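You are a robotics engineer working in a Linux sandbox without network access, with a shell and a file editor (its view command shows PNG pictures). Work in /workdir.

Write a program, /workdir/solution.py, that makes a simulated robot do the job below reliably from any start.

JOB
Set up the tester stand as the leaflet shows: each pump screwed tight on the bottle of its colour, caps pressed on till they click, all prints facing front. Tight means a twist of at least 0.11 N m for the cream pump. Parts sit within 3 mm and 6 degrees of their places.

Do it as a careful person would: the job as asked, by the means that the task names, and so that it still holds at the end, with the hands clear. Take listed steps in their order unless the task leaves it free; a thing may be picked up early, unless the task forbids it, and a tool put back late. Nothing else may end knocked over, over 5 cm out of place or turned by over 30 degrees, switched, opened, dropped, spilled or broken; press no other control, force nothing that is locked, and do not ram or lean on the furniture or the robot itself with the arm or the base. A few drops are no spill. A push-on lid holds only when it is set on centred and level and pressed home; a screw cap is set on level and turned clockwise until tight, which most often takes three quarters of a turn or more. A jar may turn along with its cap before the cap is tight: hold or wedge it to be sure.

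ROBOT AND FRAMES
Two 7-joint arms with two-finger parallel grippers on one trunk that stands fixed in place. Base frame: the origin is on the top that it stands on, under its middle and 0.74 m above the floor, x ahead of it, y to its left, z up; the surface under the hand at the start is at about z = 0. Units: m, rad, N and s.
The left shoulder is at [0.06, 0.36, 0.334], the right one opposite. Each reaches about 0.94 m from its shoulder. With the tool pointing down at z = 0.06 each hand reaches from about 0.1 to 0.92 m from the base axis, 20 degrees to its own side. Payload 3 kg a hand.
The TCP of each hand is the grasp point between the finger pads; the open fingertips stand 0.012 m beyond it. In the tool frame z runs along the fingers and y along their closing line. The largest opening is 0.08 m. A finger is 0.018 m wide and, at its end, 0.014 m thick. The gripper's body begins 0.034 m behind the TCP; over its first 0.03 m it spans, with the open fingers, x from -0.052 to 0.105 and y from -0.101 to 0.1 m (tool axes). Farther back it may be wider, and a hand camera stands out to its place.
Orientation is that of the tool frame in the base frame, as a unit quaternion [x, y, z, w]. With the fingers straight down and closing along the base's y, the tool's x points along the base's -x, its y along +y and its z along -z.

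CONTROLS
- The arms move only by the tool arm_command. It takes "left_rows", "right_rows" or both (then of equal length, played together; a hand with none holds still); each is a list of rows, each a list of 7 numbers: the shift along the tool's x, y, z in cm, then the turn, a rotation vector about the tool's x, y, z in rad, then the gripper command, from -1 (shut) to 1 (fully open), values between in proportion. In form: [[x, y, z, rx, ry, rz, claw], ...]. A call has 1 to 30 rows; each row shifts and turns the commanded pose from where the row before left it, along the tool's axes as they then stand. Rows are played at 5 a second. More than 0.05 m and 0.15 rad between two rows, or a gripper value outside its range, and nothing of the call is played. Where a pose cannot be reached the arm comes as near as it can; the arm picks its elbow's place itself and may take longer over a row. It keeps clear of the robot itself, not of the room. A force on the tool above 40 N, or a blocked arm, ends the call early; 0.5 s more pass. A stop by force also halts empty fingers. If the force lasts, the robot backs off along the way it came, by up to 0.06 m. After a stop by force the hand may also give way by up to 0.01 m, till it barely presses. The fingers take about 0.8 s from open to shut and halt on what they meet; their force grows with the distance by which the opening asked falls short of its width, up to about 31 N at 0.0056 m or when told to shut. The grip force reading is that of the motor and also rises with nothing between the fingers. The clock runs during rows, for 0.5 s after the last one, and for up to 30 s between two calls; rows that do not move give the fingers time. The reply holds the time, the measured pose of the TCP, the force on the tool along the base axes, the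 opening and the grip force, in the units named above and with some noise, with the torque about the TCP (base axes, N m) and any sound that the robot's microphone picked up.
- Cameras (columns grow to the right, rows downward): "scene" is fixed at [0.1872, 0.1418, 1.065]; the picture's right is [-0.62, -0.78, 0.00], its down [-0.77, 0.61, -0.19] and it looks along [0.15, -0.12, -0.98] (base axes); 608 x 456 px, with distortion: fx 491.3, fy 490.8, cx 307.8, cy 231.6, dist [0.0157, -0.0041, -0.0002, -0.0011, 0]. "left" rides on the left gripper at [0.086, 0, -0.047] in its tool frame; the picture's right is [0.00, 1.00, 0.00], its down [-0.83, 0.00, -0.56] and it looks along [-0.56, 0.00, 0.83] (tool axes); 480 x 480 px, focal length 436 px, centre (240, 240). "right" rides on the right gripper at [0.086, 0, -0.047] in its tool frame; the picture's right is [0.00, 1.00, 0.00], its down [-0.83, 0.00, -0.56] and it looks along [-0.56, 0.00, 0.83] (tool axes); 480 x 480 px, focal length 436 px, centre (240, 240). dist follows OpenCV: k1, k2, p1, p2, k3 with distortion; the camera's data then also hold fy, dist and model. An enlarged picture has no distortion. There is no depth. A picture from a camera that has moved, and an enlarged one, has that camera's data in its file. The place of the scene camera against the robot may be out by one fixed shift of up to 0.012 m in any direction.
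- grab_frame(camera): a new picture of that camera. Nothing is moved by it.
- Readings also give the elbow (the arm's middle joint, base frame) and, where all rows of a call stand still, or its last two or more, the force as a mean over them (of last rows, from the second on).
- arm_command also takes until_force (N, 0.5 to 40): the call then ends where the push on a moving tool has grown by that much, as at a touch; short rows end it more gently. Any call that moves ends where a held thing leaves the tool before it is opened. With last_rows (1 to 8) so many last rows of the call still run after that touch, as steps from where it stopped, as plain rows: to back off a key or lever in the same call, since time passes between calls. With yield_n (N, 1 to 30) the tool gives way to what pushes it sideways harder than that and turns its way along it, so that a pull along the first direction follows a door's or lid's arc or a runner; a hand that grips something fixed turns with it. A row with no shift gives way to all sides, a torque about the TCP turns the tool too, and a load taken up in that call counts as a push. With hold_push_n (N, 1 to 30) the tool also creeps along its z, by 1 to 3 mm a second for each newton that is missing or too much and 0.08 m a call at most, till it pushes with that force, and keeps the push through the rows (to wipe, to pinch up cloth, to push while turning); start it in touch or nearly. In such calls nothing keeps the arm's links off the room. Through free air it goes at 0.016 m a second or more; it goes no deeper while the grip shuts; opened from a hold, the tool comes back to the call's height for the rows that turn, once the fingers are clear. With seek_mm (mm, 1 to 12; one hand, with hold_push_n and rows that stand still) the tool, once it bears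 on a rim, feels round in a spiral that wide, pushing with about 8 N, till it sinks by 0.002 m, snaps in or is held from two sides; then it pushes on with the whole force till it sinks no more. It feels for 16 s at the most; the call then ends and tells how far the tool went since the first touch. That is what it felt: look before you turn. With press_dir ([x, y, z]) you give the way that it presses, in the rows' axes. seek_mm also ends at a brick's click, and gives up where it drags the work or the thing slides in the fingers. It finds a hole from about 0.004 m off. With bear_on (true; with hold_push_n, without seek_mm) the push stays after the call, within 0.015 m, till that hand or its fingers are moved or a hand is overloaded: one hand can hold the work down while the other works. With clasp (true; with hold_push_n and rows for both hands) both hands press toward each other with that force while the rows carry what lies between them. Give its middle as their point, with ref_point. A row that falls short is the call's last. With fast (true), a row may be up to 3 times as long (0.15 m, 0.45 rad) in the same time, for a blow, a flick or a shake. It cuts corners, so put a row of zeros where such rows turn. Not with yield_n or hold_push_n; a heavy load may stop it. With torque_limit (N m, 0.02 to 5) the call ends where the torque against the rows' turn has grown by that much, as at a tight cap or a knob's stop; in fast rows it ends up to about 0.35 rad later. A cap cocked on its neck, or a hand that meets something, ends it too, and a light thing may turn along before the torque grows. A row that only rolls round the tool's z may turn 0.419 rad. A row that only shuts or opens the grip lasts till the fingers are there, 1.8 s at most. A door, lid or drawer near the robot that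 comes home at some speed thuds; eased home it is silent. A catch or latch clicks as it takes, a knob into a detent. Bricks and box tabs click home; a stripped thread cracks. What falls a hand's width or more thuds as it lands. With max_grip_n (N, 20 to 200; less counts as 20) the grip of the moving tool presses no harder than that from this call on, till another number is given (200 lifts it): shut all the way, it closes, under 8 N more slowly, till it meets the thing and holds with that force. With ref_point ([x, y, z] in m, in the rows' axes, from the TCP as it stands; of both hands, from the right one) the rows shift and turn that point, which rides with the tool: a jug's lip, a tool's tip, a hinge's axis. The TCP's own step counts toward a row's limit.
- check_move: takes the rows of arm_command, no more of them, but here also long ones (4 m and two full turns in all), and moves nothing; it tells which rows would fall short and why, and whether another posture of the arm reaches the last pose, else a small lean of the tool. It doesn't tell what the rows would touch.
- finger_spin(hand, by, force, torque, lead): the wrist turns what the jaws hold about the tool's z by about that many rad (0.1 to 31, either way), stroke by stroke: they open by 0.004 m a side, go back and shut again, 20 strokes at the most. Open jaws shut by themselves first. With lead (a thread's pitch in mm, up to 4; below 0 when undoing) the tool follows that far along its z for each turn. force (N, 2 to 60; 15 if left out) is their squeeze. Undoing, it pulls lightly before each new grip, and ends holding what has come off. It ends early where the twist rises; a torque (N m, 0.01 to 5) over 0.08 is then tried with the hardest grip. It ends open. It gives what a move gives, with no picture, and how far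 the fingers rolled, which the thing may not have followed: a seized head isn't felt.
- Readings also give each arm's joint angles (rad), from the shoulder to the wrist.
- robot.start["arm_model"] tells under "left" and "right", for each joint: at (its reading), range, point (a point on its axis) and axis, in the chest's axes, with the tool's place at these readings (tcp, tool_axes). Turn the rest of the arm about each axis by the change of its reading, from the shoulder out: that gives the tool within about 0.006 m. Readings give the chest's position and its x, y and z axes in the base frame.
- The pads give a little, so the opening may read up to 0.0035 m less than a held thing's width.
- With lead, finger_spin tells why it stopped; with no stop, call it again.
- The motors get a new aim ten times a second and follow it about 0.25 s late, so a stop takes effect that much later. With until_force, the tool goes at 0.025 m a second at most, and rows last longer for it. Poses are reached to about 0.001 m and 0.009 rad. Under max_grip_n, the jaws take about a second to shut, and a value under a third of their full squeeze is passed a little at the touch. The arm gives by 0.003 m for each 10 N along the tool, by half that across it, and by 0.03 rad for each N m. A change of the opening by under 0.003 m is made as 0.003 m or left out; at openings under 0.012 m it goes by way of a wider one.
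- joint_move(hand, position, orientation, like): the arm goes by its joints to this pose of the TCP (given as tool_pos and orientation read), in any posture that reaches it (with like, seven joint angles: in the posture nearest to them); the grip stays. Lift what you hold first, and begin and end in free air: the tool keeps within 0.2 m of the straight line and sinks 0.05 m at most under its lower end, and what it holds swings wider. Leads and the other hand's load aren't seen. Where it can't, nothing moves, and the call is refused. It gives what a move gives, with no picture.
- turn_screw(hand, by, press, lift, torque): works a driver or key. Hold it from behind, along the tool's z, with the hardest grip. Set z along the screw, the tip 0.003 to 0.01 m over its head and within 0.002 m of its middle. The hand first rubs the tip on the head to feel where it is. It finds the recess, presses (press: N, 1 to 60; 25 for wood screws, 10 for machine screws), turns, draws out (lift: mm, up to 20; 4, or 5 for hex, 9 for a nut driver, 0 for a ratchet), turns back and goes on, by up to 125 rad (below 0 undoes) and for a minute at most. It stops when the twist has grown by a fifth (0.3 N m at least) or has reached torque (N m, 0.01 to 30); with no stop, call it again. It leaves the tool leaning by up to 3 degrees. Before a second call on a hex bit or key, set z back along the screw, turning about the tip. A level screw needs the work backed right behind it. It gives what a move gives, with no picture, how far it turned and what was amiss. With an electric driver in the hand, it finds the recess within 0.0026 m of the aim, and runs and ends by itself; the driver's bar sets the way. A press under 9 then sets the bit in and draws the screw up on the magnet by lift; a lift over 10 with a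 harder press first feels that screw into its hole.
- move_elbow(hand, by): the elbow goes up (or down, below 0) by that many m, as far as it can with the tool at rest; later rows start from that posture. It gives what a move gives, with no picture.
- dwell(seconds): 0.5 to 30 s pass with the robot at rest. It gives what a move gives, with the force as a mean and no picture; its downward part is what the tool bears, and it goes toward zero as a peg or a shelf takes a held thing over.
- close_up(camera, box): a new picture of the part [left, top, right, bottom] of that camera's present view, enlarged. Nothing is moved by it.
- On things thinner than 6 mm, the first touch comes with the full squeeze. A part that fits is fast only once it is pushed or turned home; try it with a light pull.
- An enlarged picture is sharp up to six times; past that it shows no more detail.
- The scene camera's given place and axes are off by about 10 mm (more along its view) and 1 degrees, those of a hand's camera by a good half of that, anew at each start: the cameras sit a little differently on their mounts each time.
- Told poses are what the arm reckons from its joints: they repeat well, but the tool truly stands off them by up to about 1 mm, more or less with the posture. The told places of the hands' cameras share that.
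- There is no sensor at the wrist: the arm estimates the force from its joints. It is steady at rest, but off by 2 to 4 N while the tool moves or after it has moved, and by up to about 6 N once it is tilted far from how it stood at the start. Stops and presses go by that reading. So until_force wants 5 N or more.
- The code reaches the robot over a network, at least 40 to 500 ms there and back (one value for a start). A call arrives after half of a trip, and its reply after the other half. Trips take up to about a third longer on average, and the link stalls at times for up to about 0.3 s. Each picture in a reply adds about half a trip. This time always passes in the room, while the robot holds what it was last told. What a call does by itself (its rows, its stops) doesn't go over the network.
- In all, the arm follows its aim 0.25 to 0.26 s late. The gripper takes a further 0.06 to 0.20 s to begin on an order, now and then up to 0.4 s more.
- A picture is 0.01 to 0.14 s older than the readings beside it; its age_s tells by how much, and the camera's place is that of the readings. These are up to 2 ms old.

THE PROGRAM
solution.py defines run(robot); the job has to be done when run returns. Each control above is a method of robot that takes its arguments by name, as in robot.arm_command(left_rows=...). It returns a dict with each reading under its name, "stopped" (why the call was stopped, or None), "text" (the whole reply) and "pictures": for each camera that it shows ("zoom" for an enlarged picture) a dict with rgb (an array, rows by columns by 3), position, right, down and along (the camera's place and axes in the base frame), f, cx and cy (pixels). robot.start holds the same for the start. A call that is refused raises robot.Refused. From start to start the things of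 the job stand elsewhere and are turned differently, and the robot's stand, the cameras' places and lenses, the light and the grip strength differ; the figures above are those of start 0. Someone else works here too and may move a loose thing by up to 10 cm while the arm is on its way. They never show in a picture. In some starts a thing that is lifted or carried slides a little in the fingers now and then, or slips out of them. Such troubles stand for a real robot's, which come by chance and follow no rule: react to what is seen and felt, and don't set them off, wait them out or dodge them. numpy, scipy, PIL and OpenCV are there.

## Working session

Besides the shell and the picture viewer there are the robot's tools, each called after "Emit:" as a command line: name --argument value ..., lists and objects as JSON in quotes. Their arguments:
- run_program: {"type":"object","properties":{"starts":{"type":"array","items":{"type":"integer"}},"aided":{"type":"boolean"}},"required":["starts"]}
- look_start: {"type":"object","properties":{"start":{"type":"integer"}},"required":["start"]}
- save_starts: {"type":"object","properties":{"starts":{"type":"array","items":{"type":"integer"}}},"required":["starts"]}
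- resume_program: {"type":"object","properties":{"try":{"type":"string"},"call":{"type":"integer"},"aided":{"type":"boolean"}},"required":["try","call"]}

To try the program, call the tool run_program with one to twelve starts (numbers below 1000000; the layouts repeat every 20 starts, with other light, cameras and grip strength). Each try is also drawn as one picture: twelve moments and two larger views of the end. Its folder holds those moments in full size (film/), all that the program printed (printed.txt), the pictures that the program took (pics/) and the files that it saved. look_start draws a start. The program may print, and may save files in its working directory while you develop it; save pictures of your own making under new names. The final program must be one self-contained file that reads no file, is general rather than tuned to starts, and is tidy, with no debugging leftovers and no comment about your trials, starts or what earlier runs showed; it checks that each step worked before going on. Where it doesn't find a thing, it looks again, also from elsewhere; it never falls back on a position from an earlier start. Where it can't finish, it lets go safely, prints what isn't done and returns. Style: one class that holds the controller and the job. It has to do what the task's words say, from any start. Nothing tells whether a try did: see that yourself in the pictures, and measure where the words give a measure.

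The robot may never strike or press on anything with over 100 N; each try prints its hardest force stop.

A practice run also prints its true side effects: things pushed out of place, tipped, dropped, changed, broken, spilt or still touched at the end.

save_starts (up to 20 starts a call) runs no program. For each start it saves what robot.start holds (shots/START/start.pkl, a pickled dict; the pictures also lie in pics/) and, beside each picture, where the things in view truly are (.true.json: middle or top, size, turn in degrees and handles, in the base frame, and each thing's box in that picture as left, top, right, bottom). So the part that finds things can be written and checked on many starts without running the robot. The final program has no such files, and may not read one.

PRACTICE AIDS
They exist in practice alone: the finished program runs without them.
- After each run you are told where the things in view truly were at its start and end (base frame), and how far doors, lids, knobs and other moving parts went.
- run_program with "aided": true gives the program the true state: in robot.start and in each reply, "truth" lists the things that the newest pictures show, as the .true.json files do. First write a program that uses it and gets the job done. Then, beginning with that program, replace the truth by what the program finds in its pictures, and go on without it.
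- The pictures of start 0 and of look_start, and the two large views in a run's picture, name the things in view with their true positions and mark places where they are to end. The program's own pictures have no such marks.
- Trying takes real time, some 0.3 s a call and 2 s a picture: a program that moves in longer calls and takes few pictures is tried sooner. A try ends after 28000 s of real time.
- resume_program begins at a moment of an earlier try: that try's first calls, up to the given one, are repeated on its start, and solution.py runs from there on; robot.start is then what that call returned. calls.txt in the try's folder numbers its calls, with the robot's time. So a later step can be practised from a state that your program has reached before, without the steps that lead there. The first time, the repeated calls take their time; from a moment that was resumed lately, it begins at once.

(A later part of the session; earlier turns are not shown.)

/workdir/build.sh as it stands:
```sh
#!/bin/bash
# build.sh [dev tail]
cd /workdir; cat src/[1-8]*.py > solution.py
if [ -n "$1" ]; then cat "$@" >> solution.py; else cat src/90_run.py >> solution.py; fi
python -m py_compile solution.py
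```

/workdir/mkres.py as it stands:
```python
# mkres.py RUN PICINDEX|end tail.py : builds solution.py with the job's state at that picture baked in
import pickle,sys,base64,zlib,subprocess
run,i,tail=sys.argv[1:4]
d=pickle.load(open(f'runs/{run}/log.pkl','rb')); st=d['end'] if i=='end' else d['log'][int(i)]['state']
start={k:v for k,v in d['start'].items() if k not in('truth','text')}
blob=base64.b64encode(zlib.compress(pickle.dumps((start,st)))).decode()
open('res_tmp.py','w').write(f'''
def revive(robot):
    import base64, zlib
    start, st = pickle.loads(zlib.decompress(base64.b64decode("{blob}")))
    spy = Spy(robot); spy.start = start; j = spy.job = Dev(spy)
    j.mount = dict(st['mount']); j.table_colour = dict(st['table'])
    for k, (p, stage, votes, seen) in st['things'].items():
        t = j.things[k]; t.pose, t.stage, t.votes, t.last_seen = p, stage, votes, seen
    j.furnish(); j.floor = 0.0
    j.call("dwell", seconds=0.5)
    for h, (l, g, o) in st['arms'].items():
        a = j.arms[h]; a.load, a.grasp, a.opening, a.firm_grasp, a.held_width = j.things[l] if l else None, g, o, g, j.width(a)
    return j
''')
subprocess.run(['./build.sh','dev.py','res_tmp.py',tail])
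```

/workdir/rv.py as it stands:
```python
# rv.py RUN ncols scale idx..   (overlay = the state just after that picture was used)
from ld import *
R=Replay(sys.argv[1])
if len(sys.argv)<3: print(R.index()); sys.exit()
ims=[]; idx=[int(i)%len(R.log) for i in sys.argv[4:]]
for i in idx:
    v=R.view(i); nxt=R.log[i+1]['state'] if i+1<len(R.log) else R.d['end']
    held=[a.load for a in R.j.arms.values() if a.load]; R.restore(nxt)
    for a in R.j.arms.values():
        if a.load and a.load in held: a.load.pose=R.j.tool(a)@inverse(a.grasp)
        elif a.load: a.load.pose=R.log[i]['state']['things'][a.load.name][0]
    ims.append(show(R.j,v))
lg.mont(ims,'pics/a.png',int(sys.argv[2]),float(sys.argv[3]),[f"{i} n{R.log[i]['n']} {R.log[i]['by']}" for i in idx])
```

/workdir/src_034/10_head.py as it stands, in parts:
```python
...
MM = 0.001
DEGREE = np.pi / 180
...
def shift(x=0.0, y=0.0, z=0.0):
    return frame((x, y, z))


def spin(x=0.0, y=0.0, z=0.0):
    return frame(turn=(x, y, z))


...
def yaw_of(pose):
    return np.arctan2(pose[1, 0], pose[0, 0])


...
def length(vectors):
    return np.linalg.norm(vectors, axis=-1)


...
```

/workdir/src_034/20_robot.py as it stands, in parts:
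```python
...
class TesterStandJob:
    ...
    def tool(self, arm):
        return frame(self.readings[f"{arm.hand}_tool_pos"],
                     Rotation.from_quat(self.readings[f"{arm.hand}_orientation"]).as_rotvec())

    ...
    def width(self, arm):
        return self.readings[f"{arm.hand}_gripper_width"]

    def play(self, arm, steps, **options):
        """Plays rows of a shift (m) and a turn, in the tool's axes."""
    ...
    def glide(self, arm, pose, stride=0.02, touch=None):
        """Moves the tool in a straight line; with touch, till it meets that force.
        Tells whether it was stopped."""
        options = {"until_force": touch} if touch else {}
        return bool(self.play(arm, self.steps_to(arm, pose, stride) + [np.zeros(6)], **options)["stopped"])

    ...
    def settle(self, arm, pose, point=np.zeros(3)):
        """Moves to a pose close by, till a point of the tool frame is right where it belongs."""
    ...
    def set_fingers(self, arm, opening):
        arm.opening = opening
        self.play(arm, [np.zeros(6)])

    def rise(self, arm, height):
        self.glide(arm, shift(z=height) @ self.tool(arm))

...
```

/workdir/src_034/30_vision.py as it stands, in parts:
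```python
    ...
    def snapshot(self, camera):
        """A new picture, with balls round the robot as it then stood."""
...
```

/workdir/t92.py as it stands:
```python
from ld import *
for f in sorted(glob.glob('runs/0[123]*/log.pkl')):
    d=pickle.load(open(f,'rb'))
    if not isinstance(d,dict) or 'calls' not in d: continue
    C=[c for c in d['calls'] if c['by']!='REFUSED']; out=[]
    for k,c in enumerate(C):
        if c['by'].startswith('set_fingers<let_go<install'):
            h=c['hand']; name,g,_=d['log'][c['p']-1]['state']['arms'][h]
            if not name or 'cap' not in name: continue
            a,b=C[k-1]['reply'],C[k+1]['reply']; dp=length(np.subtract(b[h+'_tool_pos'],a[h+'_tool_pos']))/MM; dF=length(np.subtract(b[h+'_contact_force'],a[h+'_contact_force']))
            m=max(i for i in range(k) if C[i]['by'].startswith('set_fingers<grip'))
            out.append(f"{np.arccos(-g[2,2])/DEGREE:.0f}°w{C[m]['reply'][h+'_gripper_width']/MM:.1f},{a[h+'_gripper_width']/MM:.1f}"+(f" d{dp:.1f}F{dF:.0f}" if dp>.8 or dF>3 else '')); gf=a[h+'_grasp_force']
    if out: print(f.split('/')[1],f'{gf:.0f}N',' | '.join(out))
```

```bash
cd /workdir && cat > r_cling.py <<'EOF'
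def run(robot):
    j = revive(robot); arm = j.arms["left"]; rng = np.random.default_rng(0)
    home = j.tool(arm)
    def cap():
        j.snapshot("left"); j.log.clear()
        t = min((t for t in j.truth if t["name"] == "dust cap"), key=lambda t: length(np.array(t["centre"]) - j.tool(arm)[:3, 3]), default=None)
        return t and (np.array(t["centre"]), t["tilt"])
    try:
        j.set_fingers(arm, 0.061); c = cap(); print(c)
        for k in range(54):
            mode = ("full", "max20", "pos")[k % 3]
            pose = spin(z=rng.uniform(-0.35, 0.35)) @ home; pose[:2, 3] = c[0][:2]
            j.glide(arm, pose); j.settle(arm, pose)
            arm.opening = 0.0255 if mode == "pos" else 0.0
            j.play(arm, [np.zeros(6)], max_grip_n=20 if mode == "max20" else 200)
            w0 = j.width(arm)
            j.play(arm, [np.array([0, 0, -0.01, 0, 0, 0])] * 2 + [np.zeros(6)] * 10 + [np.array([0, 0, 0.005, 0, 0, 0])] * 4 + [np.zeros(6)])
            w, f, at = j.width(arm), j.readings["left_grasp_force"], j.tool(arm)
            j.set_fingers(arm, 0.061); j.play(arm, [np.zeros(6)] * 2)
            c = cap(); d = (c[0] - at[:3, 3]) @ at[:3, :3]
            print(k, mode, f"w {w0 / MM:.1f} {w / MM:.1f} F {f:.0f} d {(d / MM).round(1)} tilt {c[1]}")
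            if c[1] > 20: break
            if length(d[:2]) > 0.008:
                j.play(arm, [np.array([0, 0, -0.001, 0, 0, 0])] * 3 + [np.zeros(6)] * 3); c = cap(); print("    after 3 mm up", c[0], c[1])
                j.play(arm, [np.array([0, 0, 0.001, 0, 0, 0])] * 5 + [np.array([0, 0, -0.001, 0, 0, 0])] * 5 + [np.zeros(6)]); c = cap(); print("    after down and up", c[0], c[1])
    except Exception:
        traceback.print_exc(file=sys.stdout)
EOF
python mkres.py 034_start2114 86 r_cling.py
```

```text
(no output)
```

Emit:
resume_program --try "034_start2114" --call 437 --aided true

```text
start 2114: the program ran to its end; ended at 1161 s after 49 calls; force stops 2, the hardest at 63 N; side effects: none; picture: runs/035_start2114/film.png
truly, at the start (base frame, m): hand cream bottle middle [0.362, 0.34, 0.048], turned -80.0 degrees; hand cream bottle middle [0.411, 0.523, 0.048], turned -138.0 degrees; hand cream bottle middle [0.193, 0.108, 0.048], turned -46.0 degrees; poster card middle [0.552, 0.27, 0.098], turned -84.0 degrees; price block middle [0.17, -0.117, 0.013], turned 90.0 degrees; cream pump middle [0.491, -0.315, 0.064], turned -121.0 degrees; dust cap middle [0.384, -0.302, 0.015], turned 72.0 degrees; cream pump middle [0.548, -0.221, 0.064], turned -121.0 degrees; dust cap middle [0.341, -0.191, 0.015], turned -79.0 degrees; cream pump middle [0.52, -0.268, 0.064], turned -121.0 degrees; dust cap middle [0.318, -0.339, 0.015], turned -81.0 degrees; leaflet middle [0.684, 0.0, 0.273], turned -90.0 degrees; pump rack middle [0.52, -0.268, 0.037], turned -121.0 degrees; card rest middle [0.554, 0.27, 0.016], turned -84.0 degrees
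truly, at the end (base frame, m): hand cream bottle middle [0.222, -0.123, 0.016], turned -136.0 degrees; poster card middle [0.552, 0.27, 0.098], turned -84.0 degrees; price block middle [0.151, -0.119, 0.013], turned 107.0 degrees; dust cap middle [0.384, -0.302, 0.015], turned 72.0 degrees; dust cap middle [0.332, -0.175, 0.015], turned -67.0 degrees; cream pump middle [0.2, -0.1, 0.016], turned -136.0 degrees; dust cap middle [0.318, -0.339, 0.015], turned -81.0 degrees; pump rack middle [0.519, -0.268, 0.037], turned -121.0 degrees; leaflet middle [0.684, 0.0, 0.273], turned -90.0 degrees
(array([ 0.341, -0.191,  0.015]), 0)
0 full w 26.2 26.2 F 42 d [ 0.1 -0.8  5.7] tilt 0
1 max20 w 27.0 27.0 F 17 d [ 0.2 -0.1  5.9] tilt 0
2 pos w 26.6 26.6 F 16 d [ 0.6 -0.4  5.7] tilt 0
3 full w 26.6 26.2 F 43 d [-0.7 -0.   5.4] tilt 0
4 max20 w 26.6 26.2 F 17 d [  0.  -17.8   5.8] tilt 1
    after 3 mm up [ 0.331 -0.175  0.017] 1
    after down and up [ 0.331 -0.176  0.018] 1
5 pos w 26.2 26.2 F 17 d [ 1.  -0.3  5.3] tilt 0
[49 1159s] STOP arm_command stopped in row 2 (left hand): the force on the tool passed its limit at 43 N (the readings are from after the stop); the commanded
Traceback (most recent call last):
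  File "solution.py", line 2198, in run
    j.glide(arm, pose); j.settle(arm, pose)
                        ~~~~~~~~^^^^^^^^^^^
  File "solution.py", line 561, in settle
    self.glide(arm, pose)
    ~~~~~~~~~~^^^^^^^^^^^
  File "solution.py", line 542, in glide
    return bool(self.play(arm, self.steps_to(arm, pose, stride) + [np.zeros(6)], **options)["stopped"])
                ~~~~~~~~~^^^^^^^^^^^^^^^^^^^^^^^^^^^^^^^^^^^^^^^^^^^^^^^^^^^^^^^^^^^^^^^^^^
  File "solution.py", line 526, in play
    reply = self.call("arm_command", **{f"{arm.hand}_rows": rows[first:first + 30]}, **options)
  File "solution.py", line 2111, in call
    return super().call(control, **k)
           ~~~~~~~~~~~~^^^^^^^^^^^^^^
  File "solution.py", line 502, in call
    raise Setback("a hand met something hard")
<run_path>.Setback: a hand met something hard
```

```bash
cd /workdir && cat > r_cling.py <<'EOF'
def run(robot):
    j = revive(robot); arm = j.arms["left"]; rng = np.random.default_rng(0)
    home = j.tool(arm); spot = np.array([0.28, -0.25]); Z = np.zeros(6)
    def cap():
        j.snapshot("left"); j.log.clear(); j.calls.clear()
        t = min((t for t in j.truth if t["name"] == "dust cap"), key=lambda t: length(np.array(t["centre"]) - j.tool(arm)[:3, 3]), default=None)
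        return t and (np.array(t["centre"]), t["tilt"], t["yaw"])
    def dz(v, n): return [np.array([0, 0, v, 0, 0, 0])] * n
    stats = {}
    try:
        j.set_fingers(arm, 0.0); j.rise(arm, 0.04); home[:2, 3] = spot; j.glide(arm, shift(z=0.04) @ home); j.glide(arm, home, 0.005)
        j.set_fingers(arm, 0.061); c = cap(); print(c)
        for k in range(150):
            mode = ("full", "pos", "high", "deep", "aside")[k % 5]
            pose = spin(z=rng.uniform(-0.25, 0.25)) @ home; pose[:2, 3] = c[0][:2]
            pose[2, 3] = {"high": 0.028, "deep": 0.0145}.get(mode, 0.02)
            if mode == "aside": pose = pose @ shift(x=0.005)
            j.glide(arm, pose); j.settle(arm, pose)
            arm.opening = 0.0264 if mode == "pos" else 0.0
            j.play(arm, [Z]); w0 = j.width(arm)
            back = np.append(np.append(spot - c[0][:2], 0) @ pose[:3, :3], [0, 0, 0]) / 4
            j.play(arm, dz(-0.01, 2) + [back] * 4 + [Z] * 6 + dz(0.005, 4) + [Z])
            w, f, at = j.width(arm), j.readings["left_grasp_force"], j.tool(arm)
            j.set_fingers(arm, 0.061); j.play(arm, [Z] * 2)
            c = cap(); d = (c[0] - at[:3, 3]) @ at[:3, :3]
            rel = (c[2] - yaw_of(at) / DEGREE) % 360
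            stats.setdefault(mode, []).append(f"{abs(d[1]) / MM:.0f}")
            print(k, mode, f"w {w0 / MM:.1f} {w / MM:.1f} F {f:.0f} d {(d / MM).round(1)} tilt {c[1]} rel {rel:.0f}", file=open("trials.txt", "a"))
            if c[1] > 20 or length(d[:2]) > 0.03: break
    except Exception:
        traceback.print_exc(file=sys.stdout)
    for m, s in stats.items(): print(m, " ".join(s))
EOF
python mkres.py 034_start2114 86 r_cling.py
```

```text
(no output)
```

Emit:
resume_program --try "034_start2114" --call 437 --aided true

```text
start 2114: the program ran to its end; ended at 2827 s after 1048 calls; force stops 0; side effects: none; picture: runs/036_start2114/film.png
truly, at the start (base frame, m): hand cream bottle middle [0.362, 0.34, 0.048], turned -80.0 degrees; hand cream bottle middle [0.411, 0.523, 0.048], turned -138.0 degrees; hand cream bottle middle [0.193, 0.108, 0.048], turned -46.0 degrees; poster card middle [0.552, 0.27, 0.098], turned -84.0 degrees; price block middle [0.17, -0.117, 0.013], turned 90.0 degrees; cream pump middle [0.491, -0.315, 0.064], turned -121.0 degrees; dust cap middle [0.384, -0.302, 0.015], turned 72.0 degrees; cream pump middle [0.548, -0.221, 0.064], turned -121.0 degrees; dust cap middle [0.341, -0.191, 0.015], turned -79.0 degrees; cream pump middle [0.52, -0.268, 0.064], turned -121.0 degrees; dust cap middle [0.318, -0.339, 0.015], turned -81.0 degrees; leaflet middle [0.684, 0.0, 0.273], turned -90.0 degrees; pump rack middle [0.52, -0.268, 0.037], turned -121.0 degrees; card rest middle [0.554, 0.27, 0.016], turned -84.0 degrees
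truly, at the end (base frame, m): hand cream bottle middle [0.222, -0.123, 0.016], turned -136.0 degrees; poster card middle [0.552, 0.27, 0.098], turned -84.0 degrees; price block middle [0.151, -0.119, 0.013], turned 107.0 degrees; dust cap middle [0.28, -0.25, 0.015], turned -72.0 degrees; cream pump middle [0.2, -0.1, 0.016], turned -136.0 degrees; pump rack middle [0.519, -0.268, 0.037], turned -121.0 degrees
(array([ 0.278, -0.249,  0.015]), 0, -79.0)
full 0 0 1 0 0 0 1 0 0 1 0 0 0 0 0 0 0 17 0 1 0 0 0 0 0 0 0 0 0 0
pos 0 0 0 0 0 0 0 0 0 1 0 0 0 0 0 0 0 0 0 1 0 1 0 0 0 0 0 0 0 0
high 0 0 0 0 0 1 0 0 0 0 0 0 0 0 0 1 0 0 0 0 0 0 0 0 0 1 0 0 0 0
deep 0 1 0 0 0 0 0 0 0 0 0 0 0 0 0 0 0 0 0 0 1 0 0 0 1 0 0 0 1 0
aside 1 0 0 0 0 0 0 1 0 0 0 0 0 0 1 0 17 1 0 0 0 0 0 0 0 0 0 0 0 0
```

```bash
cd /workdir && awk '{print}' runs/036_start2114/trials.txt | grep -E "full|aside" | sed 's/\[ */[/' | sort -k2,2 -s | cut -c1-80 | awk '{printf "%s | ", $0; if (NR%2==0) print ""}'; echo; for m in pos high deep; do echo $m $(grep $m runs/036_start2114/trials.txt | awk '{print $4"/"$5"F"$7}' | sort | uniq -c | tr '\n' ' '); done
```

```text
4 aside w 26.2 26.2 F 42 d [-6.1 -0.5  5.4] tilt 0 rel 250 | 9 aside w 26.6 26.6 F 42 d [-4.4  0.3  4.9] tilt 0 rel 248 | 
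14 aside w 26.2 26.2 F 42 d [-5.3  0.4  4.9] tilt 0 rel 254 | 19 aside w 26.6 26.6 F 43 d [-4.7  0.1  4.9] tilt 0 rel 264 | 
24 aside w 26.2 26.2 F 42 d [-5.   0.4  5.1] tilt 0 rel 256 | 29 aside w 26.2 26.2 F 42 d [-4.3  0.4  4.7] tilt 0 rel 254 | 
34 aside w 26.2 26.2 F 43 d [-4.5  0.2  4.5] tilt 0 rel 259 | 39 aside w 26.6 26.6 F 42 d [-4.4 -0.6  5. ] tilt 0 rel 263 | 
44 aside w 26.2 26.2 F 42 d [-5.  -0.3  5.1] tilt 0 rel 260 | 49 aside w 26.6 26.6 F 42 d [-6.2 -0.2  4.8] tilt 0 rel 247 | 
54 aside w 27.0 27.0 F 42 d [-5.1  0.2  4.9] tilt 0 rel 266 | 59 aside w 27.0 27.0 F 42 d [-4.9  0.2  4.8] tilt 0 rel 274 | 
64 aside w 27.0 27.0 F 42 d [-4.9  0.1  5.2] tilt 0 rel 266 | 69 aside w 27.0 27.0 F 42 d [-4.7 -0.4  4.5] tilt 0 rel 271 | 
74 aside w 26.2 26.2 F 42 d [-4.6 -0.5  5.2] tilt 0 rel 259 | 79 aside w 26.2 26.2 F 43 d [-4.5 -0.3  5.3] tilt 0 rel 258 | 
84 aside w 26.2 26.2 F 42 d [-5.  16.7  4.5] tilt 6 rel 259 | 89 aside w 26.2 26.2 F 42 d [-5.3 -0.6  5.1] tilt 0 rel 255 | 
94 aside w 26.2 26.2 F 42 d [-4.7 -0.1  5.1] tilt 0 rel 253 | 99 aside w 26.2 26.2 F 42 d [-5.4 -0.1  5.1] tilt 0 rel 258 | 
104 aside w 27.0 27.0 F 42 d [-5.2 -0.2  5. ] tilt 0 rel 274 | 109 aside w 26.6 26.6 F 42 d [-4.4  0.4  5.4] tilt 0 rel 260 | 
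114 aside w 26.6 26.6 F 42 d [-4.1 -0.2  4.8] tilt 0 rel 261 | 119 aside w 26.6 26.6 F 42 d [-5.2 -0.3  5.2] tilt 0 rel 280 | 
124 aside w 27.0 27.0 F 42 d [-5.7 -0.4  4.7] tilt 0 rel 274 | 129 aside w 27.0 27.0 F 42 d [-5.6 -0.1  4.7] tilt 0 rel 274 | 
134 aside w 27.0 27.0 F 42 d [-5.   0.   4.6] tilt 0 rel 273 | 139 aside w 27.0 27.0 F 41 d [-5.9 -0.2  5.5] tilt 0 rel 271 | 
144 aside w 27.0 27.0 F 42 d [-4.7 -0.1  5.1] tilt 0 rel 268 | 149 aside w 26.2 26.2 F 42 d [-5.  -0.2  4.9] tilt 0 rel 257 | 
0 full w 26.2 26.2 F 42 d [0.4 -0.4  4.8] tilt 0 rel 255 | 5 full w 26.6 26.6 F 42 d [0.2 -0.2  5.1] tilt 0 rel 248 | 
10 full w 26.2 26.2 F 42 d [-0.8  0.8  5. ] tilt 0 rel 252 | 15 full w 27.0 27.0 F 42 d [-0.2 -0.2  5.2] tilt 0 rel 271 | 
20 full w 27.0 27.0 F 42 d [-0.  -0.4  4.7] tilt 0 rel 275 | 25 full w 26.6 26.6 F 42 d [-0.8 -0.1  4.7] tilt 0 rel 262 | 
30 full w 26.2 26.2 F 42 d [1.4 -0.5  5.2] tilt 0 rel 255 | 35 full w 27.0 27.0 F 42 d [-0.3 -0.2  5.4] tilt 0 rel 265 | 
40 full w 26.2 26.2 F 42 d [-0.5 -0.1  4.7] tilt 0 rel 256 | 45 full w 27.0 27.0 F 42 d [-0.7 -0.8  5.3] tilt 0 rel 246 | 
50 full w 26.2 26.2 F 42 d [0.5 0.4 4.5] tilt 0 rel 253 | 55 full w 27.0 27.0 F 42 d [0.5 -0.3  5.5] tilt 0 rel 271 | 
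60 full w 27.0 27.0 F 42 d [-0.1  0.3  4.7] tilt 0 rel 263 | 65 full w 26.2 26.2 F 42 d [-0.1 -0.2  4.6] tilt 0 rel 255 | 
70 full w 26.2 26.2 F 42 d [0.3 -0.1  5.2] tilt 0 rel 255 | 75 full w 26.6 26.6 F 41 d [-0.3 -0.4  4.6] tilt 0 rel 260 | 
80 full w 26.6 26.6 F 42 d [-0.4 -0.3  5.2] tilt 0 rel 251 | 85 full w 26.2 26.2 F 42 d [-4.8 17.2  5.8] tilt 2 rel 259 | 
90 full w 26.6 26.6 F 42 d [-0.1 -0.1  5.2] tilt 0 rel 251 | 95 full w 26.2 26.2 F 42 d [-0.6 -0.5  5.3] tilt 0 rel 254 | 
100 full w 27.0 27.0 F 42 d [0.4 -0.4  5. ] tilt 0 rel 267 | 105 full w 27.0 27.0 F 42 d [0.7 -0.   5. ] tilt 0 rel 266 | 
110 full w 27.0 26.6 F 41 d [-0.5  0.4  4.3] tilt 0 rel 263 | 115 full w 27.0 27.0 F 42 d [0.6 0.2 4.9] tilt 0 rel 267 | 
120 full w 27.0 27.0 F 42 d [-0.6  0.4  5. ] tilt 0 rel 271 | 125 full w 27.0 27.0 F 42 d [0.1 -0.5  4.9] tilt 0 rel 274 | 
130 full w 27.0 27.0 F 42 d [1.3 0.3 5.5] tilt 0 rel 264 | 135 full w 27.0 27.0 F 42 d [0.3 -0.5  4.9] tilt 0 rel 269 | 
140 full w 27.0 27.0 F 42 d [0.5 -0.3  5.1] tilt 0 rel 266 | 145 full w 26.2 26.2 F 42 d [-0.5  0.3  5.1] tilt 0 rel 255 | 

pos 1 26.2/26.2F0 3 26.2/26.2F1 1 26.2/26.2F2 3 26.6/26.6F0 2 26.6/26.6F1 1 26.6/26.6F2 1 27.0/26.6F3 1 27.0/27.0F0 3 27.0/27.0F12 2 27.0/27.0F16 4 27.0/27.0F17 1 27.0/27.0F2 3 27.0/27.0F3 2 27.0/27.0F4 2 27.0/27.0F42
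high 22 25.8/25.8F42 2 25.8/25.8F43 6 26.2/26.2F42
deep 9 26.2/26.2F42 1 26.2/26.2F43 5 26.6/26.6F42 14 27.0/27.0F42 1 27.0/27.0F43
```

```bash
cd /workdir && timeout 500 python t92.py | cut -c1-150 | tail -50
```

```text
017_start13 35N 0°w27.0,27.0 d0.1F5 | 0°w27.0,27.0 d0.1F6
017_start17 41N 0°w26.9,26.9 | 0°w26.5,26.5 d0.1F6 | 15°w26.5,26.5 d0.8F2
017_start18 25N 13°w27.0,27.0 d1.2F3
017_start4 36N 0°w26.7,26.7 | 0°w27.0,27.0 | 0°w27.0,27.0
017_start5 39N 0°w26.9,26.9 d0.0F5 | 0°w26.2,26.2 | 0°w26.2,26.2
017_start9 26N 0°w27.0,27.0 d0.2F6 | 0°w27.0,27.0 d0.4F6 | 0°w27.0,27.0 d0.1F6
021_start1008 34N 0°w26.5,26.5 | 0°w27.0,27.0 d0.1F5 | 0°w26.7,26.7 d0.2F5
021_start1009 40N 0°w26.9,26.9 | nan°w26.9,26.9 | 0°w26.4,26.3
021_start1011 44N 0°w26.8,26.8 d2.2F3 | nan°w26.6,26.6 | 0°w26.8,26.8 d0.1F5
021_start1016 33N 0°w27.0,27.0
021_start1019 41N nan°w27.0,27.0 | 15°w26.6,26.6 d1.6F5 | nan°w26.2,26.2
024_start1007 29N 0°w26.9,26.9 d0.2F7 | 0°w26.6,26.6 | 0°w26.9,26.9 d2.4F2
024_start1010 26N 0°w26.0,26.0 | 0°w27.0,27.0 | 0°w26.5,26.5 d0.2F5
024_start1013 42N 0°w27.1,27.1 | 45°w26.2,25.7 d0.2F8 | 0°w26.8,26.8 d0.1F4
024_start1015 35N 0°w26.9,26.9 | 0°w26.9,26.9 | 15°w26.9,26.9 d0.1F5
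024_start1016 32N 22°w26.7,26.6 | 0°w26.7,26.7 | nan°w27.0,27.0 d0.2F6
024_start1017 28N 15°w26.9,26.9 | 15°w26.4,26.4 d0.1F5 | 16°w26.9,26.9
024_start1018 31N 15°w27.0,27.0 d1.3F3 | 0°w27.0,27.0 | 0°w26.4,26.4
027_start2020 26N 0°w26.9,26.9 | 0°w26.9,26.9
027_start2022 26N nan°w26.7,26.7 | nan°w26.7,26.7 d3.6F2 | 0°w27.0,27.0
027_start2024 29N 0°w26.2,26.2 | nan°w26.9,26.9 d1.3F4 | 0°w26.9,26.9
027_start2025 30N 0°w26.5,26.1 d0.8F1 | 15°w26.5,26.5 | 0°w26.9,26.9
027_start2026 44N 0°w26.5,26.5 | 0°w26.9,26.9 d1.0F2 | 15°w26.9,26.9
027_start2028 33N 0°w26.4,26.4 | 0°w26.4,26.4 d0.3F3 | 0°w26.4,26.4 d1.1F1
027_start2031 42N 0°w26.6,26.6 d1.2F1 | 0°w26.0,26.0 | 0°w26.3,26.0 d1.2F2
027_start2034 36N 0°w26.2,26.2 | 0°w26.6,26.6 | 0°w27.0,27.0
030_start2042 27N 15°w26.8,26.8
032_start2060 29N 0°w27.0,27.0 | 0°w26.5,26.5 | 0°w27.0,27.0
032_start2061 41N 0°w27.0,27.0 | 0°w26.8,26.8 | 0°w26.8,26.8
032_start2069 42N 0°w26.4,26.4 | 0°w26.7,26.7 d1.3F3 | 0°w26.4,26.4
032_start2079 31N 15°w27.2,26.8 d1.0F3 | nan°w26.4,26.4 | 0°w26.4,26.0 d0.4F8
033_start2081 31N 0°w26.4,26.4
033_start2082 27N 0°w26.1,26.1 | 0°w27.1,27.1 d0.9F2 | 65°w25.7,25.7
033_start2084 26N nan°w27.0,27.0 | nan°w27.0,27.0 d1.2F4 | 45°w26.2,26.2
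033_start2090 44N 0°w26.9,26.9 | 44°w26.2,25.9 d0.9F1
033_start2095 45N 0°w26.4,26.2 | 13°w26.5,26.5 d1.1F4
033_start2097 27N 55°w25.8,25.8
034_start2100 34N 0°w26.5,26.5 | 0°w27.0,27.0 | 15°w26.5,26.5
034_start2101 37N 0°w26.5,26.5 | 2°w26.0,26.0 | 13°w26.8,26.8 d1.3F5
034_start2103 36N 0°w26.9,26.9 | 0°w26.7,26.7 | 0°w26.9,26.9 d1.2F1
034_start2104 35N 0°w26.2,26.2 | 0°w26.2,26.2 | 0°w26.6,26.6
034_start2106 28N 0°w26.9,26.9 | 0°w26.9,26.9 | 0°w26.9,26.9 d0.9F3
034_start2107 39N nan°w26.9,26.9 | 0°w26.2,26.0 | 0°w26.9,26.9 d0.9F3
034_start2110 43N 1°w26.6,26.6 d1.8F5 | 45°w26.3,26.3 | 0°w26.3,26.3 | 0°w26.6,26.3
034_start2111 44N 0°w26.1,26.1 | nan°w26.5,26.5 d1.1F1 | 0°w26.8,26.6
034_start2113 40N 0°w26.9,26.9 | nan°w27.0,27.0 d0.9F3 | 0°w26.6,26.6 d1.0F4
034_start2114 42N 0°w26.6,26.2 | 0°w26.6,26.6 d2.1F2 | 45°w26.2,26.2 d1.0F2 | 0°w26.2,26.2
034_start2117 37N 0°w26.6,26.3 | 15°w26.6,26.6 d1.1F4 | 15°w26.6,26.6
034_start2118 32N 0°w26.5,26.5 | 15°w26.9,26.9 | 15°w26.9,26.9 d0.1F4/workdir/t92.py:12: RuntimeWarning: invalid value encountered in arccos
  out.append(f"{np.arccos(-g[2,2])/DEGREE:.0f}°w{C[m]['reply'][h+'_gripper_width']/MM:.1f},{a[h+'_gripper_width']/MM:.1f}"+(f" d{dp:.1f}F{dF:.0f}" if dp>.8 or dF>3 else '')); gf=a[h+'_grasp_force']
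```

```bash
cd /workdir && grep -n -i "cap\|SETBACK\|heard" runs/034_start2114/notes.txt | cut -c1-170 | head -50; grep -n -i "cap\|SETBACK\|heard" runs/034_start2110/notes.txt | cut -c1-170 | head -50
```

```text
26:[225 532s p54] SETBACK the pink pump stopped 5 mm short of its seat
41:[325 808s p67] SETBACK the orange pump stopped 4 mm short of its seat
46:[343 868s p71] SETBACK the orange pump stopped 6 mm short of its seat
56:[428 1110s p85]    take cap 1 left up [ 0. -0.  1.] grasp [ 0.  0. 20.] [ 0.  0. -1.] cost 1.4 top 0.135 votes [  0.  -17.6]
57:[444 1145s p88]    load 87 cap 1  [0.4 0.  0. ] [-0.  0.  0.] err [ 0.1 -0.2 -0.7] tilt 0.4/0 base [ 0.7 -0.6]
58:[446 1148s p89]    load 88 cap 1  [0.7 0.2 0. ] [-0.  0.  0.] err [ 0.1  0.4 -0.5] tilt 0.3/0 base [ 0.2 -0.7]
59:[456 1162s p91] done a cap on the green pump left err [-0.5  0.5  0.3] tilt 0.0/0 
60:[472 1183s p91] heard snap
61:[473 1186s p91] done the green pump's cap pressed home left err [-0.5  0.5 -1.5] tilt 0.0/0 
62:[473 1186s p91]    take cap 2 left up [ 0. -0.  1.] grasp [ 0.  0. 20.] [ 0.  0. -1.] cost 3.0 top 0.135 votes [  0.  -13.3]
63:[489 1224s p94]    load 93 cap 2  [-0.   0.2 -0. ] [0. 0. 0.] err [ 0.8 -0.4  0.4] tilt 0.0/0 base [ 0.2 -0.3]
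64:[491 1227s p95]    load 94 cap 2  [-0.3 -0.1  0. ] [0. 0. 0.] err [ 0.   0.  -0.1] tilt 0.2/0 base [-0.1 -0.7]
65:[498 1238s p95] heard thud
66:[501 1242s p97] SETBACK the cap 2 does not sit in its place
67:[505 1248s p99]    locate cap 2 False
68:[507 1263s p100]    locate cap 2 False
69:[523 1306s p107]    locate cap 2 False
70:[539 1352s p114]    locate cap 2 False
71:[553 1383s p121]    locate cap 2 ('up [1.   0.01 0.02] merit 0.77', 'err [0.4 0.4 1.1] tilt 88.6/89')
72:[566 1439s p123]    locate cap 2 ('up [ 0.03 -0.02  1.  ] merit 0.62', 'err [ 0.2 -0.1 -0.9] tilt 2.1/0')
73:[577 1487s p125]    locate cap 2 ('up [ 1. -0.  0.] merit 0.78', 'err [ 0.6 -0.  -0.5] tilt 90.0/90')
74:[579 1491s p126]    take cap 2 right up [ 1. -0. -0.] grasp [ 4.  0. 17.] [-0.71 -0.   -0.71] cost 3.7 top 0.135 votes [ 0.  -1.1]
75:[597 1535s p129]    load 128 cap 2  [ 0.4 -0.2 -0.4] [-0.  0.  0.] err [ 0.1 -0.5  0.4] tilt 0.2/0 base [-0.3 -0.7]
76:[599 1538s p130]    load 129 cap 2  [ 0.5 -0.6 -0.5] [ 0.  0. -0.] err [ 0.4  0.1 -0.1] tilt 0.3/0 base [-0.6 -1.2]
77:[606 1549s p132] done a cap on the pink pump right err [-0.4  1.5  0.3] tilt 0.0/0 
78:[624 1575s p132] heard snap
79:[625 1578s p132] done the pink pump's cap pressed home right err [-0.4  1.5 -1.5] tilt 0.0/0 
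80:[625 1578s p132]    take cap 3 left up [0. 0. 1.] grasp [ 0.  0. 20.] [ 0.  0. -1.] cost 1.9 top 0.135 votes [  0.  -13.4]
81:[642 1618s p135]    load 134 cap 3  [ 0.3  0.1 -0. ] [-0. -0. -0.] err [-0.   0.3 -0.6] tilt 0.2/0 base [ 0. -0.]
82:[644 1621s p136]    load 135 cap 3  [ 0.1 -0.  -0. ] [-0.  0. -0.] err [-0.2  0.9  0.1] tilt 0.2/0 base [ 0.4 -0.3]
83:[652 1634s p138] done a cap on the orange pump left err [-0.3  1.5  0.3] tilt 0.0/0 
84:[669 1657s p138] heard snap
85:[670 1660s p138] done the orange pump's cap pressed home left err [-0.3  1.5 -1.5] tilt 0.0/0 
95:[721 1776s p152] SETBACK the card stopped 3 mm short of its seat
21:[176 415s p49] SETBACK no arm can move the green pump
27:[206 502s p56] SETBACK the green pump stopped 3 mm short of its seat
49:[432 1070s p88]    take cap 1 left up [0. 0. 1.] grasp [ 0.  0. 20.] [ 0.  0. -1.] cost 1.9 top 0.135 votes [  0.  -12.9]
50:[453 1117s p92]    load 91 cap 1 SLID [ 1.9 -0.  -0.3] [ 0.3  1.  -0. ] err [-0.7  0.3 -0. ] tilt 1.1/0 base [-0.4 -0.1]
51:[455 1120s p93]    load 92 cap 1  [-0.2  0.  -0. ] [-0. -0.  0.] err [-0.8  0.3 -0.4] tilt 0.3/1 base [-0.5 -0.5]
52:[462 1130s p95] SETBACK the cap 1 does not sit in its place
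53:[463 1130s p95] heard thud
54:[468 1142s p97]    locate cap 1 False
55:[473 1157s p98]    locate cap 1 ('up [-0.  0.  1.] merit 0.86', '')
56:[473 1157s p98]    take cap 1 left up [ 0.  0. -1.] grasp [-4.  0. 12.] [0.71 0.   0.71] cost 3.8 top 0.135 votes [1. 0.]
57:[483 1205s p100]    set_down cap 1 [0.3442 0.5503 0.0225] [-0.94 -0.   -0.34]
58:[497 1234s p104]    locate cap 1 ('up [ 1.  0. -0.] merit 0.81', 'err [ 0.3 -0.3 -0.5] tilt 90.0/90')
59:[499 1238s p105]    take cap 1 left up [ 1. -0. -0.] grasp [ 4.  0. 17.] [-0.71  0.   -0.71] cost 6.1 top 0.135 votes [1. 0.]
60:[514 1275s p108]    load 107 cap 1  [-0.6  0.1  0.6] [ 0.  0. -0.] err [ 0.8 -0.6 -0.6] tilt 0.3/0 base [ 0.9 -1. ]
61:[516 1277s p109]    load 108 cap 1  [-0.7  0.   0.6] [ 0.  0. -0.] err [-0.2 -0.6 -0.7] tilt 0.2/0 base [ 0.5 -1.1]
62:[523 1288s p111] SETBACK the cap 1 does not sit in its place
63:[527 1299s p113]    locate cap 1 ('up [-0.  0.  1.] merit 0.84', 'err [-0.3 -0.3  0.3] tilt 0.0/0')
64:[527 1299s p113] done a cap on the green pump left err [-0.3 -0.3  0.3] tilt 0.0/0 
65:[541 1318s p113] heard snap
66:[542 1320s p113] done the green pump's cap pressed home left err [-0.1  0.3 -1.5] tilt 0.0/0 
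67:[542 1320s p113]    take cap 2 left up [ 0. -0.  1.] grasp [ 0.  0. 20.] [ 0.  0. -1.] cost 1.4 top 0.135 votes [  0.  -16.3]
68:[554 1349s p116]    load 115 cap 2  [-0.5 -0.3 -0. ] [ 0.  0. -0.] err [ 0.2 -0.1 -0.6] tilt 0.1/0 base [-0.2 -0. ]
69:[556 1351s p117]    load 116 cap 2  [ 0.3 -0.1  0. ] [ 0.  0. -0.] err [-0.4 -0.2 -0. ] tilt 0.0/0 base [-0.8  0.1]
70:[565 1363s p119] done a cap on the pink pump left err [-0.3  0.3  0.3] tilt 0.0/0 
71:[577 1380s p119] heard snap
72:[578 1383s p119] done the pink pump's cap pressed home left err [-0.3  0.3 -1.5] tilt 0.0/0 
73:[578 1383s p119]    take cap 3 left up [0. 0. 1.] grasp [ 0.  0. 20.] [ 0.  0. -1.] cost 1.4 top 0.135 votes [  0.  -13.2]
74:[591 1413s p122]    load 121 cap 3  [-0.3  0.2 -0. ] [0. 0. 0.] err [0.2 0.4 0.2] tilt 0.2/0 base [0.1 0.1]
75:[593 1415s p123]    load 122 cap 3  [-0.1  0.1 -0. ] [-0.  0.  0.] err [0.6 0.  0.3] tilt 0.2/0 base [-0.4 -0.2]
76:[600 1425s p125] done a cap on the orange pump left err [-0.4  0.3  0.3] tilt 0.0/0 
77:[613 1444s p125] heard snap
78:[614 1446s p125] done the orange pump's cap pressed home left err [-0.4  0.3 -1.5] tilt 0.0/0 
```

```bash
cd /workdir && python rv.py 034_start2114 3 0.8 94 95 96 && cp pics/a.png pics/b.png && python rv.py 034_start2110 3 0.8 92 93 94 && python -c "
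import cv2,numpy as np
cv2.imwrite('pics/a.png',np.vstack([cv2.imread('pics/b.png'),cv2.imread('pics/a.png')]))"; grep -E "^49[0-9] " runs/034_start2114/moves.txt | cut -c1-170;  grep -E "^4(5[5-9]|6[0-3]) " runs/034_start2110/moves.txt | cut -c1-170
```

```text
490 1227s p94 l arm_c glide<hover<set_in<install<attempt<attempt<wo [0.3589, 0.0001, 0.161] F [-0.4, 1.8, -0.8] w 0.0266  
492 1229s p95 l arm_c glide<settle<hover<set_in<install<attempt<att [0.3602, 0.0002, 0.1622] F [-1.0, 1.9, -0.4] w 0.0266  
493 1230s p95 l arm_c glide<settle<hover<set_in<install<attempt<att [0.3591, 0.0002, 0.1622] F [-0.4, 2.6, -1.2] w 0.0266  
494 1232s p95 l arm_c glide<settle<hover<set_in<install<attempt<att [0.3593, -0.0008, 0.1612] F [-0.6, 2.3, -0.2] w 0.0266  
495 1236s p95 l arm_c glide<set_in<install<attempt<attempt<work<run [0.3597, -0.0002, 0.1334] F [-2.4, 1.1, 1.1] w 0.0266 stopped in row 16 (left hand): the force on the 
496 1237s p95 l arm_c set_fingers<let_go<install<attempt<attempt<wo [0.3599, -0.0014, 0.1351] F [-1.6, -0.3, 2.9] w 0.0604  
497 1238s p95 l arm_c let_go<install<attempt<attempt<work<run<<modu [0.3599, -0.0014, 0.1351] F [-1.6, -0.4, 2.7] w 0.0604  
498 1240s p95 l arm_c glide<let_go<install<attempt<attempt<work<run [0.3594, 0.0011, 0.1719] F [-0.7, 0.4, -0.9] w 0.0604  thud
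456 1125s p93 l arm_c glide<set_in<install<attempt<attempt<work<run [0.3579, 0.1856, 0.1333] F [0.3, 1.9, 0.7] w 0.0266  
457 1126s p93 l arm_c set_fingers<let_go<install<attempt<attempt<wo [0.3584, 0.1873, 0.133] F [3.7, 5.5, -0.1] w 0.0599  
458 1127s p93 l arm_c let_go<install<attempt<attempt<work<run<<modu [0.3584, 0.1873, 0.133] F [3.6, 5.5, -0.2] w 0.0599  
459 1129s p93 l arm_c glide<let_go<install<attempt<attempt<work<run [0.357, 0.1841, 0.1736] F [1.4, 2.8, -2.1] w 0.0607  
461 1130s p94 l arm_c glide<let_go<install<attempt<attempt<work<run [0.3574, 0.1855, 0.2129] F [1.6, 0.5, -1.4] w 0.0607  
463 1134s p95 l joint swing<swing<travel<take_turn<look_at<search<i [0.3853, 0.5558, 0.3083] F [0.6, 1.4, -0.1] w 0.0607  thud
```

View /workdir/pics/a.png

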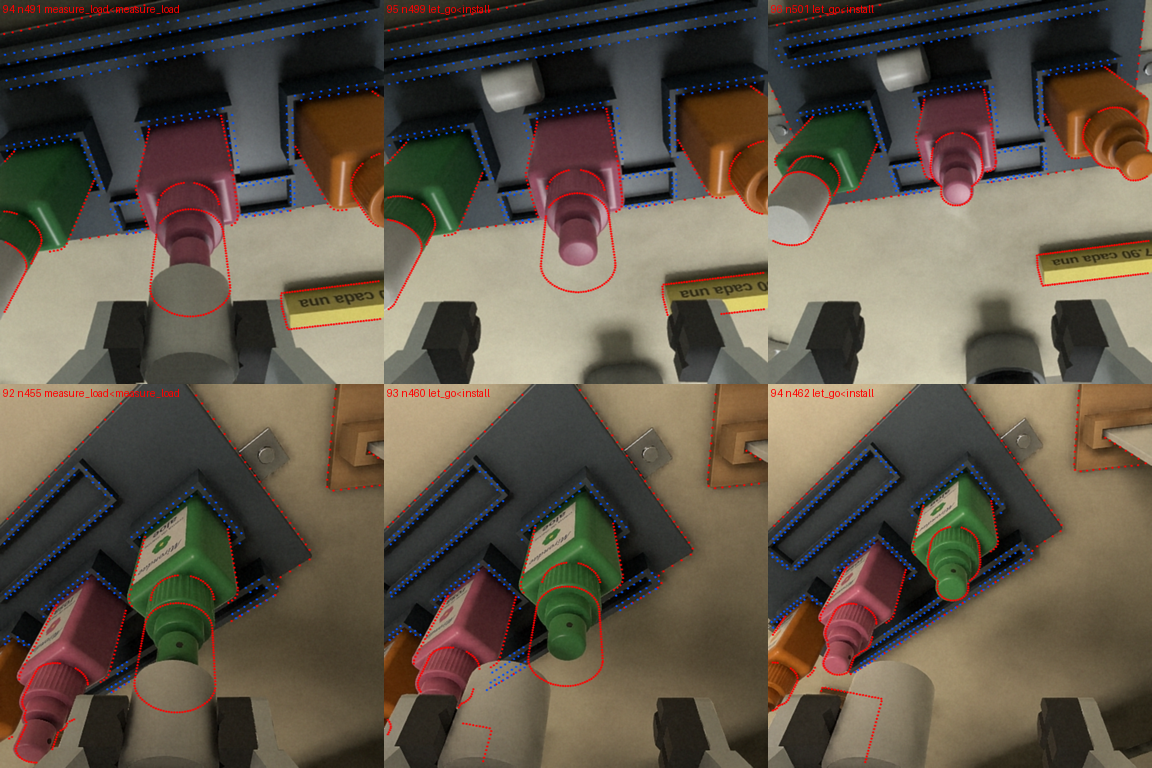

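```bash
cd /workdir && cat > r_cling.py <<'EOF'
def run(robot):
    j = revive(robot); arm = j.arms["left"]; rng = np.random.default_rng(1)
    home = j.tool(arm); spot = np.array([0.28, -0.25]); Z = np.zeros(6)
    def cap():
        j.snapshot("left"); j.log.clear(); j.calls.clear()
        t = min((t for t in j.truth if t["name"] == "dust cap"), key=lambda t: length(np.array(t["centre"]) - j.tool(arm)[:3, 3]), default=None)
        return t and (np.array(t["centre"]), t["tilt"], t["yaw"])
    def dz(v, n): return [np.array([0, 0, v, 0, 0, 0])] * n
    stats = {}
    try:
        j.set_fingers(arm, 0.0); j.rise(arm, 0.04); home[:2, 3] = spot; j.glide(arm, shift(z=0.04) @ home); j.glide(arm, home, 0.005)
        j.set_fingers(arm, 0.061); c = cap(); print(c)
        for k in range(240):
            mode = ("full", "high", "deep")[k % 3]
            want = 255 + rng.choice((-1, 1)) * rng.uniform(2, 7)
            turn = ((c[2] - want - yaw_of(home) / DEGREE + 15) % 30 - 15) * DEGREE
            pose = spin(z=turn) @ home; pose[:2, 3] = c[0][:2]
            pose[2, 3] = {"high": 0.026, "deep": 0.0145}.get(mode, 0.02)
            pose = pose @ shift(*rng.normal(0, 0.0007, 2))
            j.glide(arm, pose); j.set_fingers(arm, 0.0); w0 = j.width(arm)
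            back = np.append(np.append(spot - c[0][:2], 0) @ pose[:3, :3], [0, 0, 0]) / 4
            j.play(arm, dz(-0.01, 1) + [back] * 4 + [Z] * 2 + dz(0.005, 2) + [Z])
            w, at = j.width(arm), j.tool(arm); marks = ""
            for again in range(6):
                j.set_fingers(arm, 0.045)
                c = cap(); d = (c[0] - at[:3, 3]) @ at[:3, :3]
                rel = (c[2] - yaw_of(at) / DEGREE) % 30
                print(k, again, mode, f"want {want:.0f} w {w0 / MM:.1f} {w / MM:.1f} d {(d / MM).round(1)} tilt {c[1]} rel {rel:.0f}", file=open("trials.txt", "a"))
                if abs(d[1]) < 0.004: break
                j.set_fingers(arm, 0.0)
            stats.setdefault(mode, []).append(str(again))
            if c[1] > 20 or length(d[:2]) > 0.03: break
    except Exception:
        traceback.print_exc(file=sys.stdout)
    for m, s in stats.items(): print(m, "".join(s))
EOF
python mkres.py 034_start2114 86 r_cling.py
```

```text
(no output)
```

Emit:
resume_program --try "034_start2114" --call 437 --aided true

```text
start 2114: the program ran to its end; ended at 1821 s after 492 calls; force stops 1, the hardest at 40 N; side effects: ts cover1 is still touched; picture: runs/037_start2114/film.png
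truly, at the start (base frame, m): hand cream bottle middle [0.362, 0.34, 0.048], turned -80.0 degrees; hand cream bottle middle [0.411, 0.523, 0.048], turned -138.0 degrees; hand cream bottle middle [0.193, 0.108, 0.048], turned -46.0 degrees; poster card middle [0.552, 0.27, 0.098], turned -84.0 degrees; price block middle [0.17, -0.117, 0.013], turned 90.0 degrees; cream pump middle [0.491, -0.315, 0.064], turned -121.0 degrees; dust cap middle [0.384, -0.302, 0.015], turned 72.0 degrees; cream pump middle [0.548, -0.221, 0.064], turned -121.0 degrees; dust cap middle [0.341, -0.191, 0.015], turned -79.0 degrees; cream pump middle [0.52, -0.268, 0.064], turned -121.0 degrees; dust cap middle [0.318, -0.339, 0.015], turned -81.0 degrees; leaflet middle [0.684, 0.0, 0.273], turned -90.0 degrees; pump rack middle [0.52, -0.268, 0.037], turned -121.0 degrees; card rest middle [0.554, 0.27, 0.016], turned -84.0 degrees
truly, at the end (base frame, m): hand cream bottle middle [0.222, -0.123, 0.016], turned -136.0 degrees; poster card middle [0.552, 0.27, 0.098], turned -84.0 degrees; price block middle [0.151, -0.119, 0.013], turned 107.0 degrees; dust cap middle [0.384, -0.302, 0.015], turned 72.0 degrees; dust cap middle [0.283, -0.251, 0.015], turned -86.0 degrees; cream pump middle [0.2, -0.1, 0.016], turned -136.0 degrees; pump rack middle [0.519, -0.268, 0.037], turned -121.0 degrees
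(array([ 0.279, -0.25 ,  0.015]), 0, -79.0)
[492 1819s] STOP arm_command stopped in row 1 (left hand): the force on the tool passed its limit at 40 N (the readings are from after the stop); the commanded
Traceback (most recent call last):
  File "solution.py", line 2205, in run
    j.glide(arm, pose); j.set_fingers(arm, 0.0); w0 = j.width(arm)
                        ~~~~~~~~~~~~~^^^^^^^^^^
  File "solution.py", line 567, in set_fingers
    self.play(arm, [np.zeros(6)])
    ~~~~~~~~~^^^^^^^^^^^^^^^^^^^^
  File "solution.py", line 526, in play
    reply = self.call("arm_command", **{f"{arm.hand}_rows": rows[first:first + 30]}, **options)
  File "solution.py", line 2111, in call
    return super().call(control, **k)
           ~~~~~~~~~~~~^^^^^^^^^^^^^^
  File "solution.py", line 502, in call
    raise Setback("a hand met something hard")
<run_path>.Setback: a hand met something hard
full 00000000000000000000000000000000
high 00000000000000000000010000000000
deep 00000000000000000000000000000000
```

```bash
cd /workdir && tail -3 runs/037_start2114/trials.txt; grep -B1 -A1 " 1 high" runs/037_start2114/trials.txt; tail -5 runs/037_start2114/moves.txt | cut -c1-200
```

```text
93 0 full want 253 w 26.2 26.2 d [-0.   0.1  4.9] tilt 0 rel 14
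94 0 high want 250 w 25.8 25.8 d [ 0.3 -0.3 11.4] tilt 0 rel 10
95 0 deep want 252 w 26.2 26.2 d [-1.3 -0.2 -1. ] tilt 0 rel 12
64 0 high want 261 w 25.8 25.8 d [ 0.1 -8.5 11.7] tilt 0 rel 20
64 1 high want 261 w 25.8 25.8 d [-0.7 -0.3 11.7] tilt 0 rel 18
65 0 deep want 253 w 26.2 26.2 d [ 1.   0.2 -0.6] tilt 0 rel 14
487 1813s p0 l arm_c set_fingers<run<<module><_run_code<_run_modul [0.281, -0.2506, 0.0141] F [0.2, 0.9, 0.2] w 0.0262  
488 1816s p0 l arm_c run<<module><_run_code<_run_module_as_main [0.2812, -0.2506, 0.014] F [-0.7, 1.9, 1.5] w 0.0262  
489 1818s p0 l arm_c set_fingers<run<<module><_run_code<_run_modul [0.2812, -0.2505, 0.0139] F [-0.8, 2.0, 0.8] w 0.0452  
491 1819s p0 l arm_c glide<run<<module><_run_code<_run_module_as_m [0.2792, -0.2516, 0.0204] F [-0.9, 1.6, -0.8] w 0.0452  
492 1821s p0 l arm_c set_fingers<run<<module><_run_code<_run_modul [0.2787, -0.2518, 0.0203] F [-0.2, 1.6, -0.5] w 0.0262 stopped in row 1 (left hand): the force on the tool passed its limit at 40 N (
```

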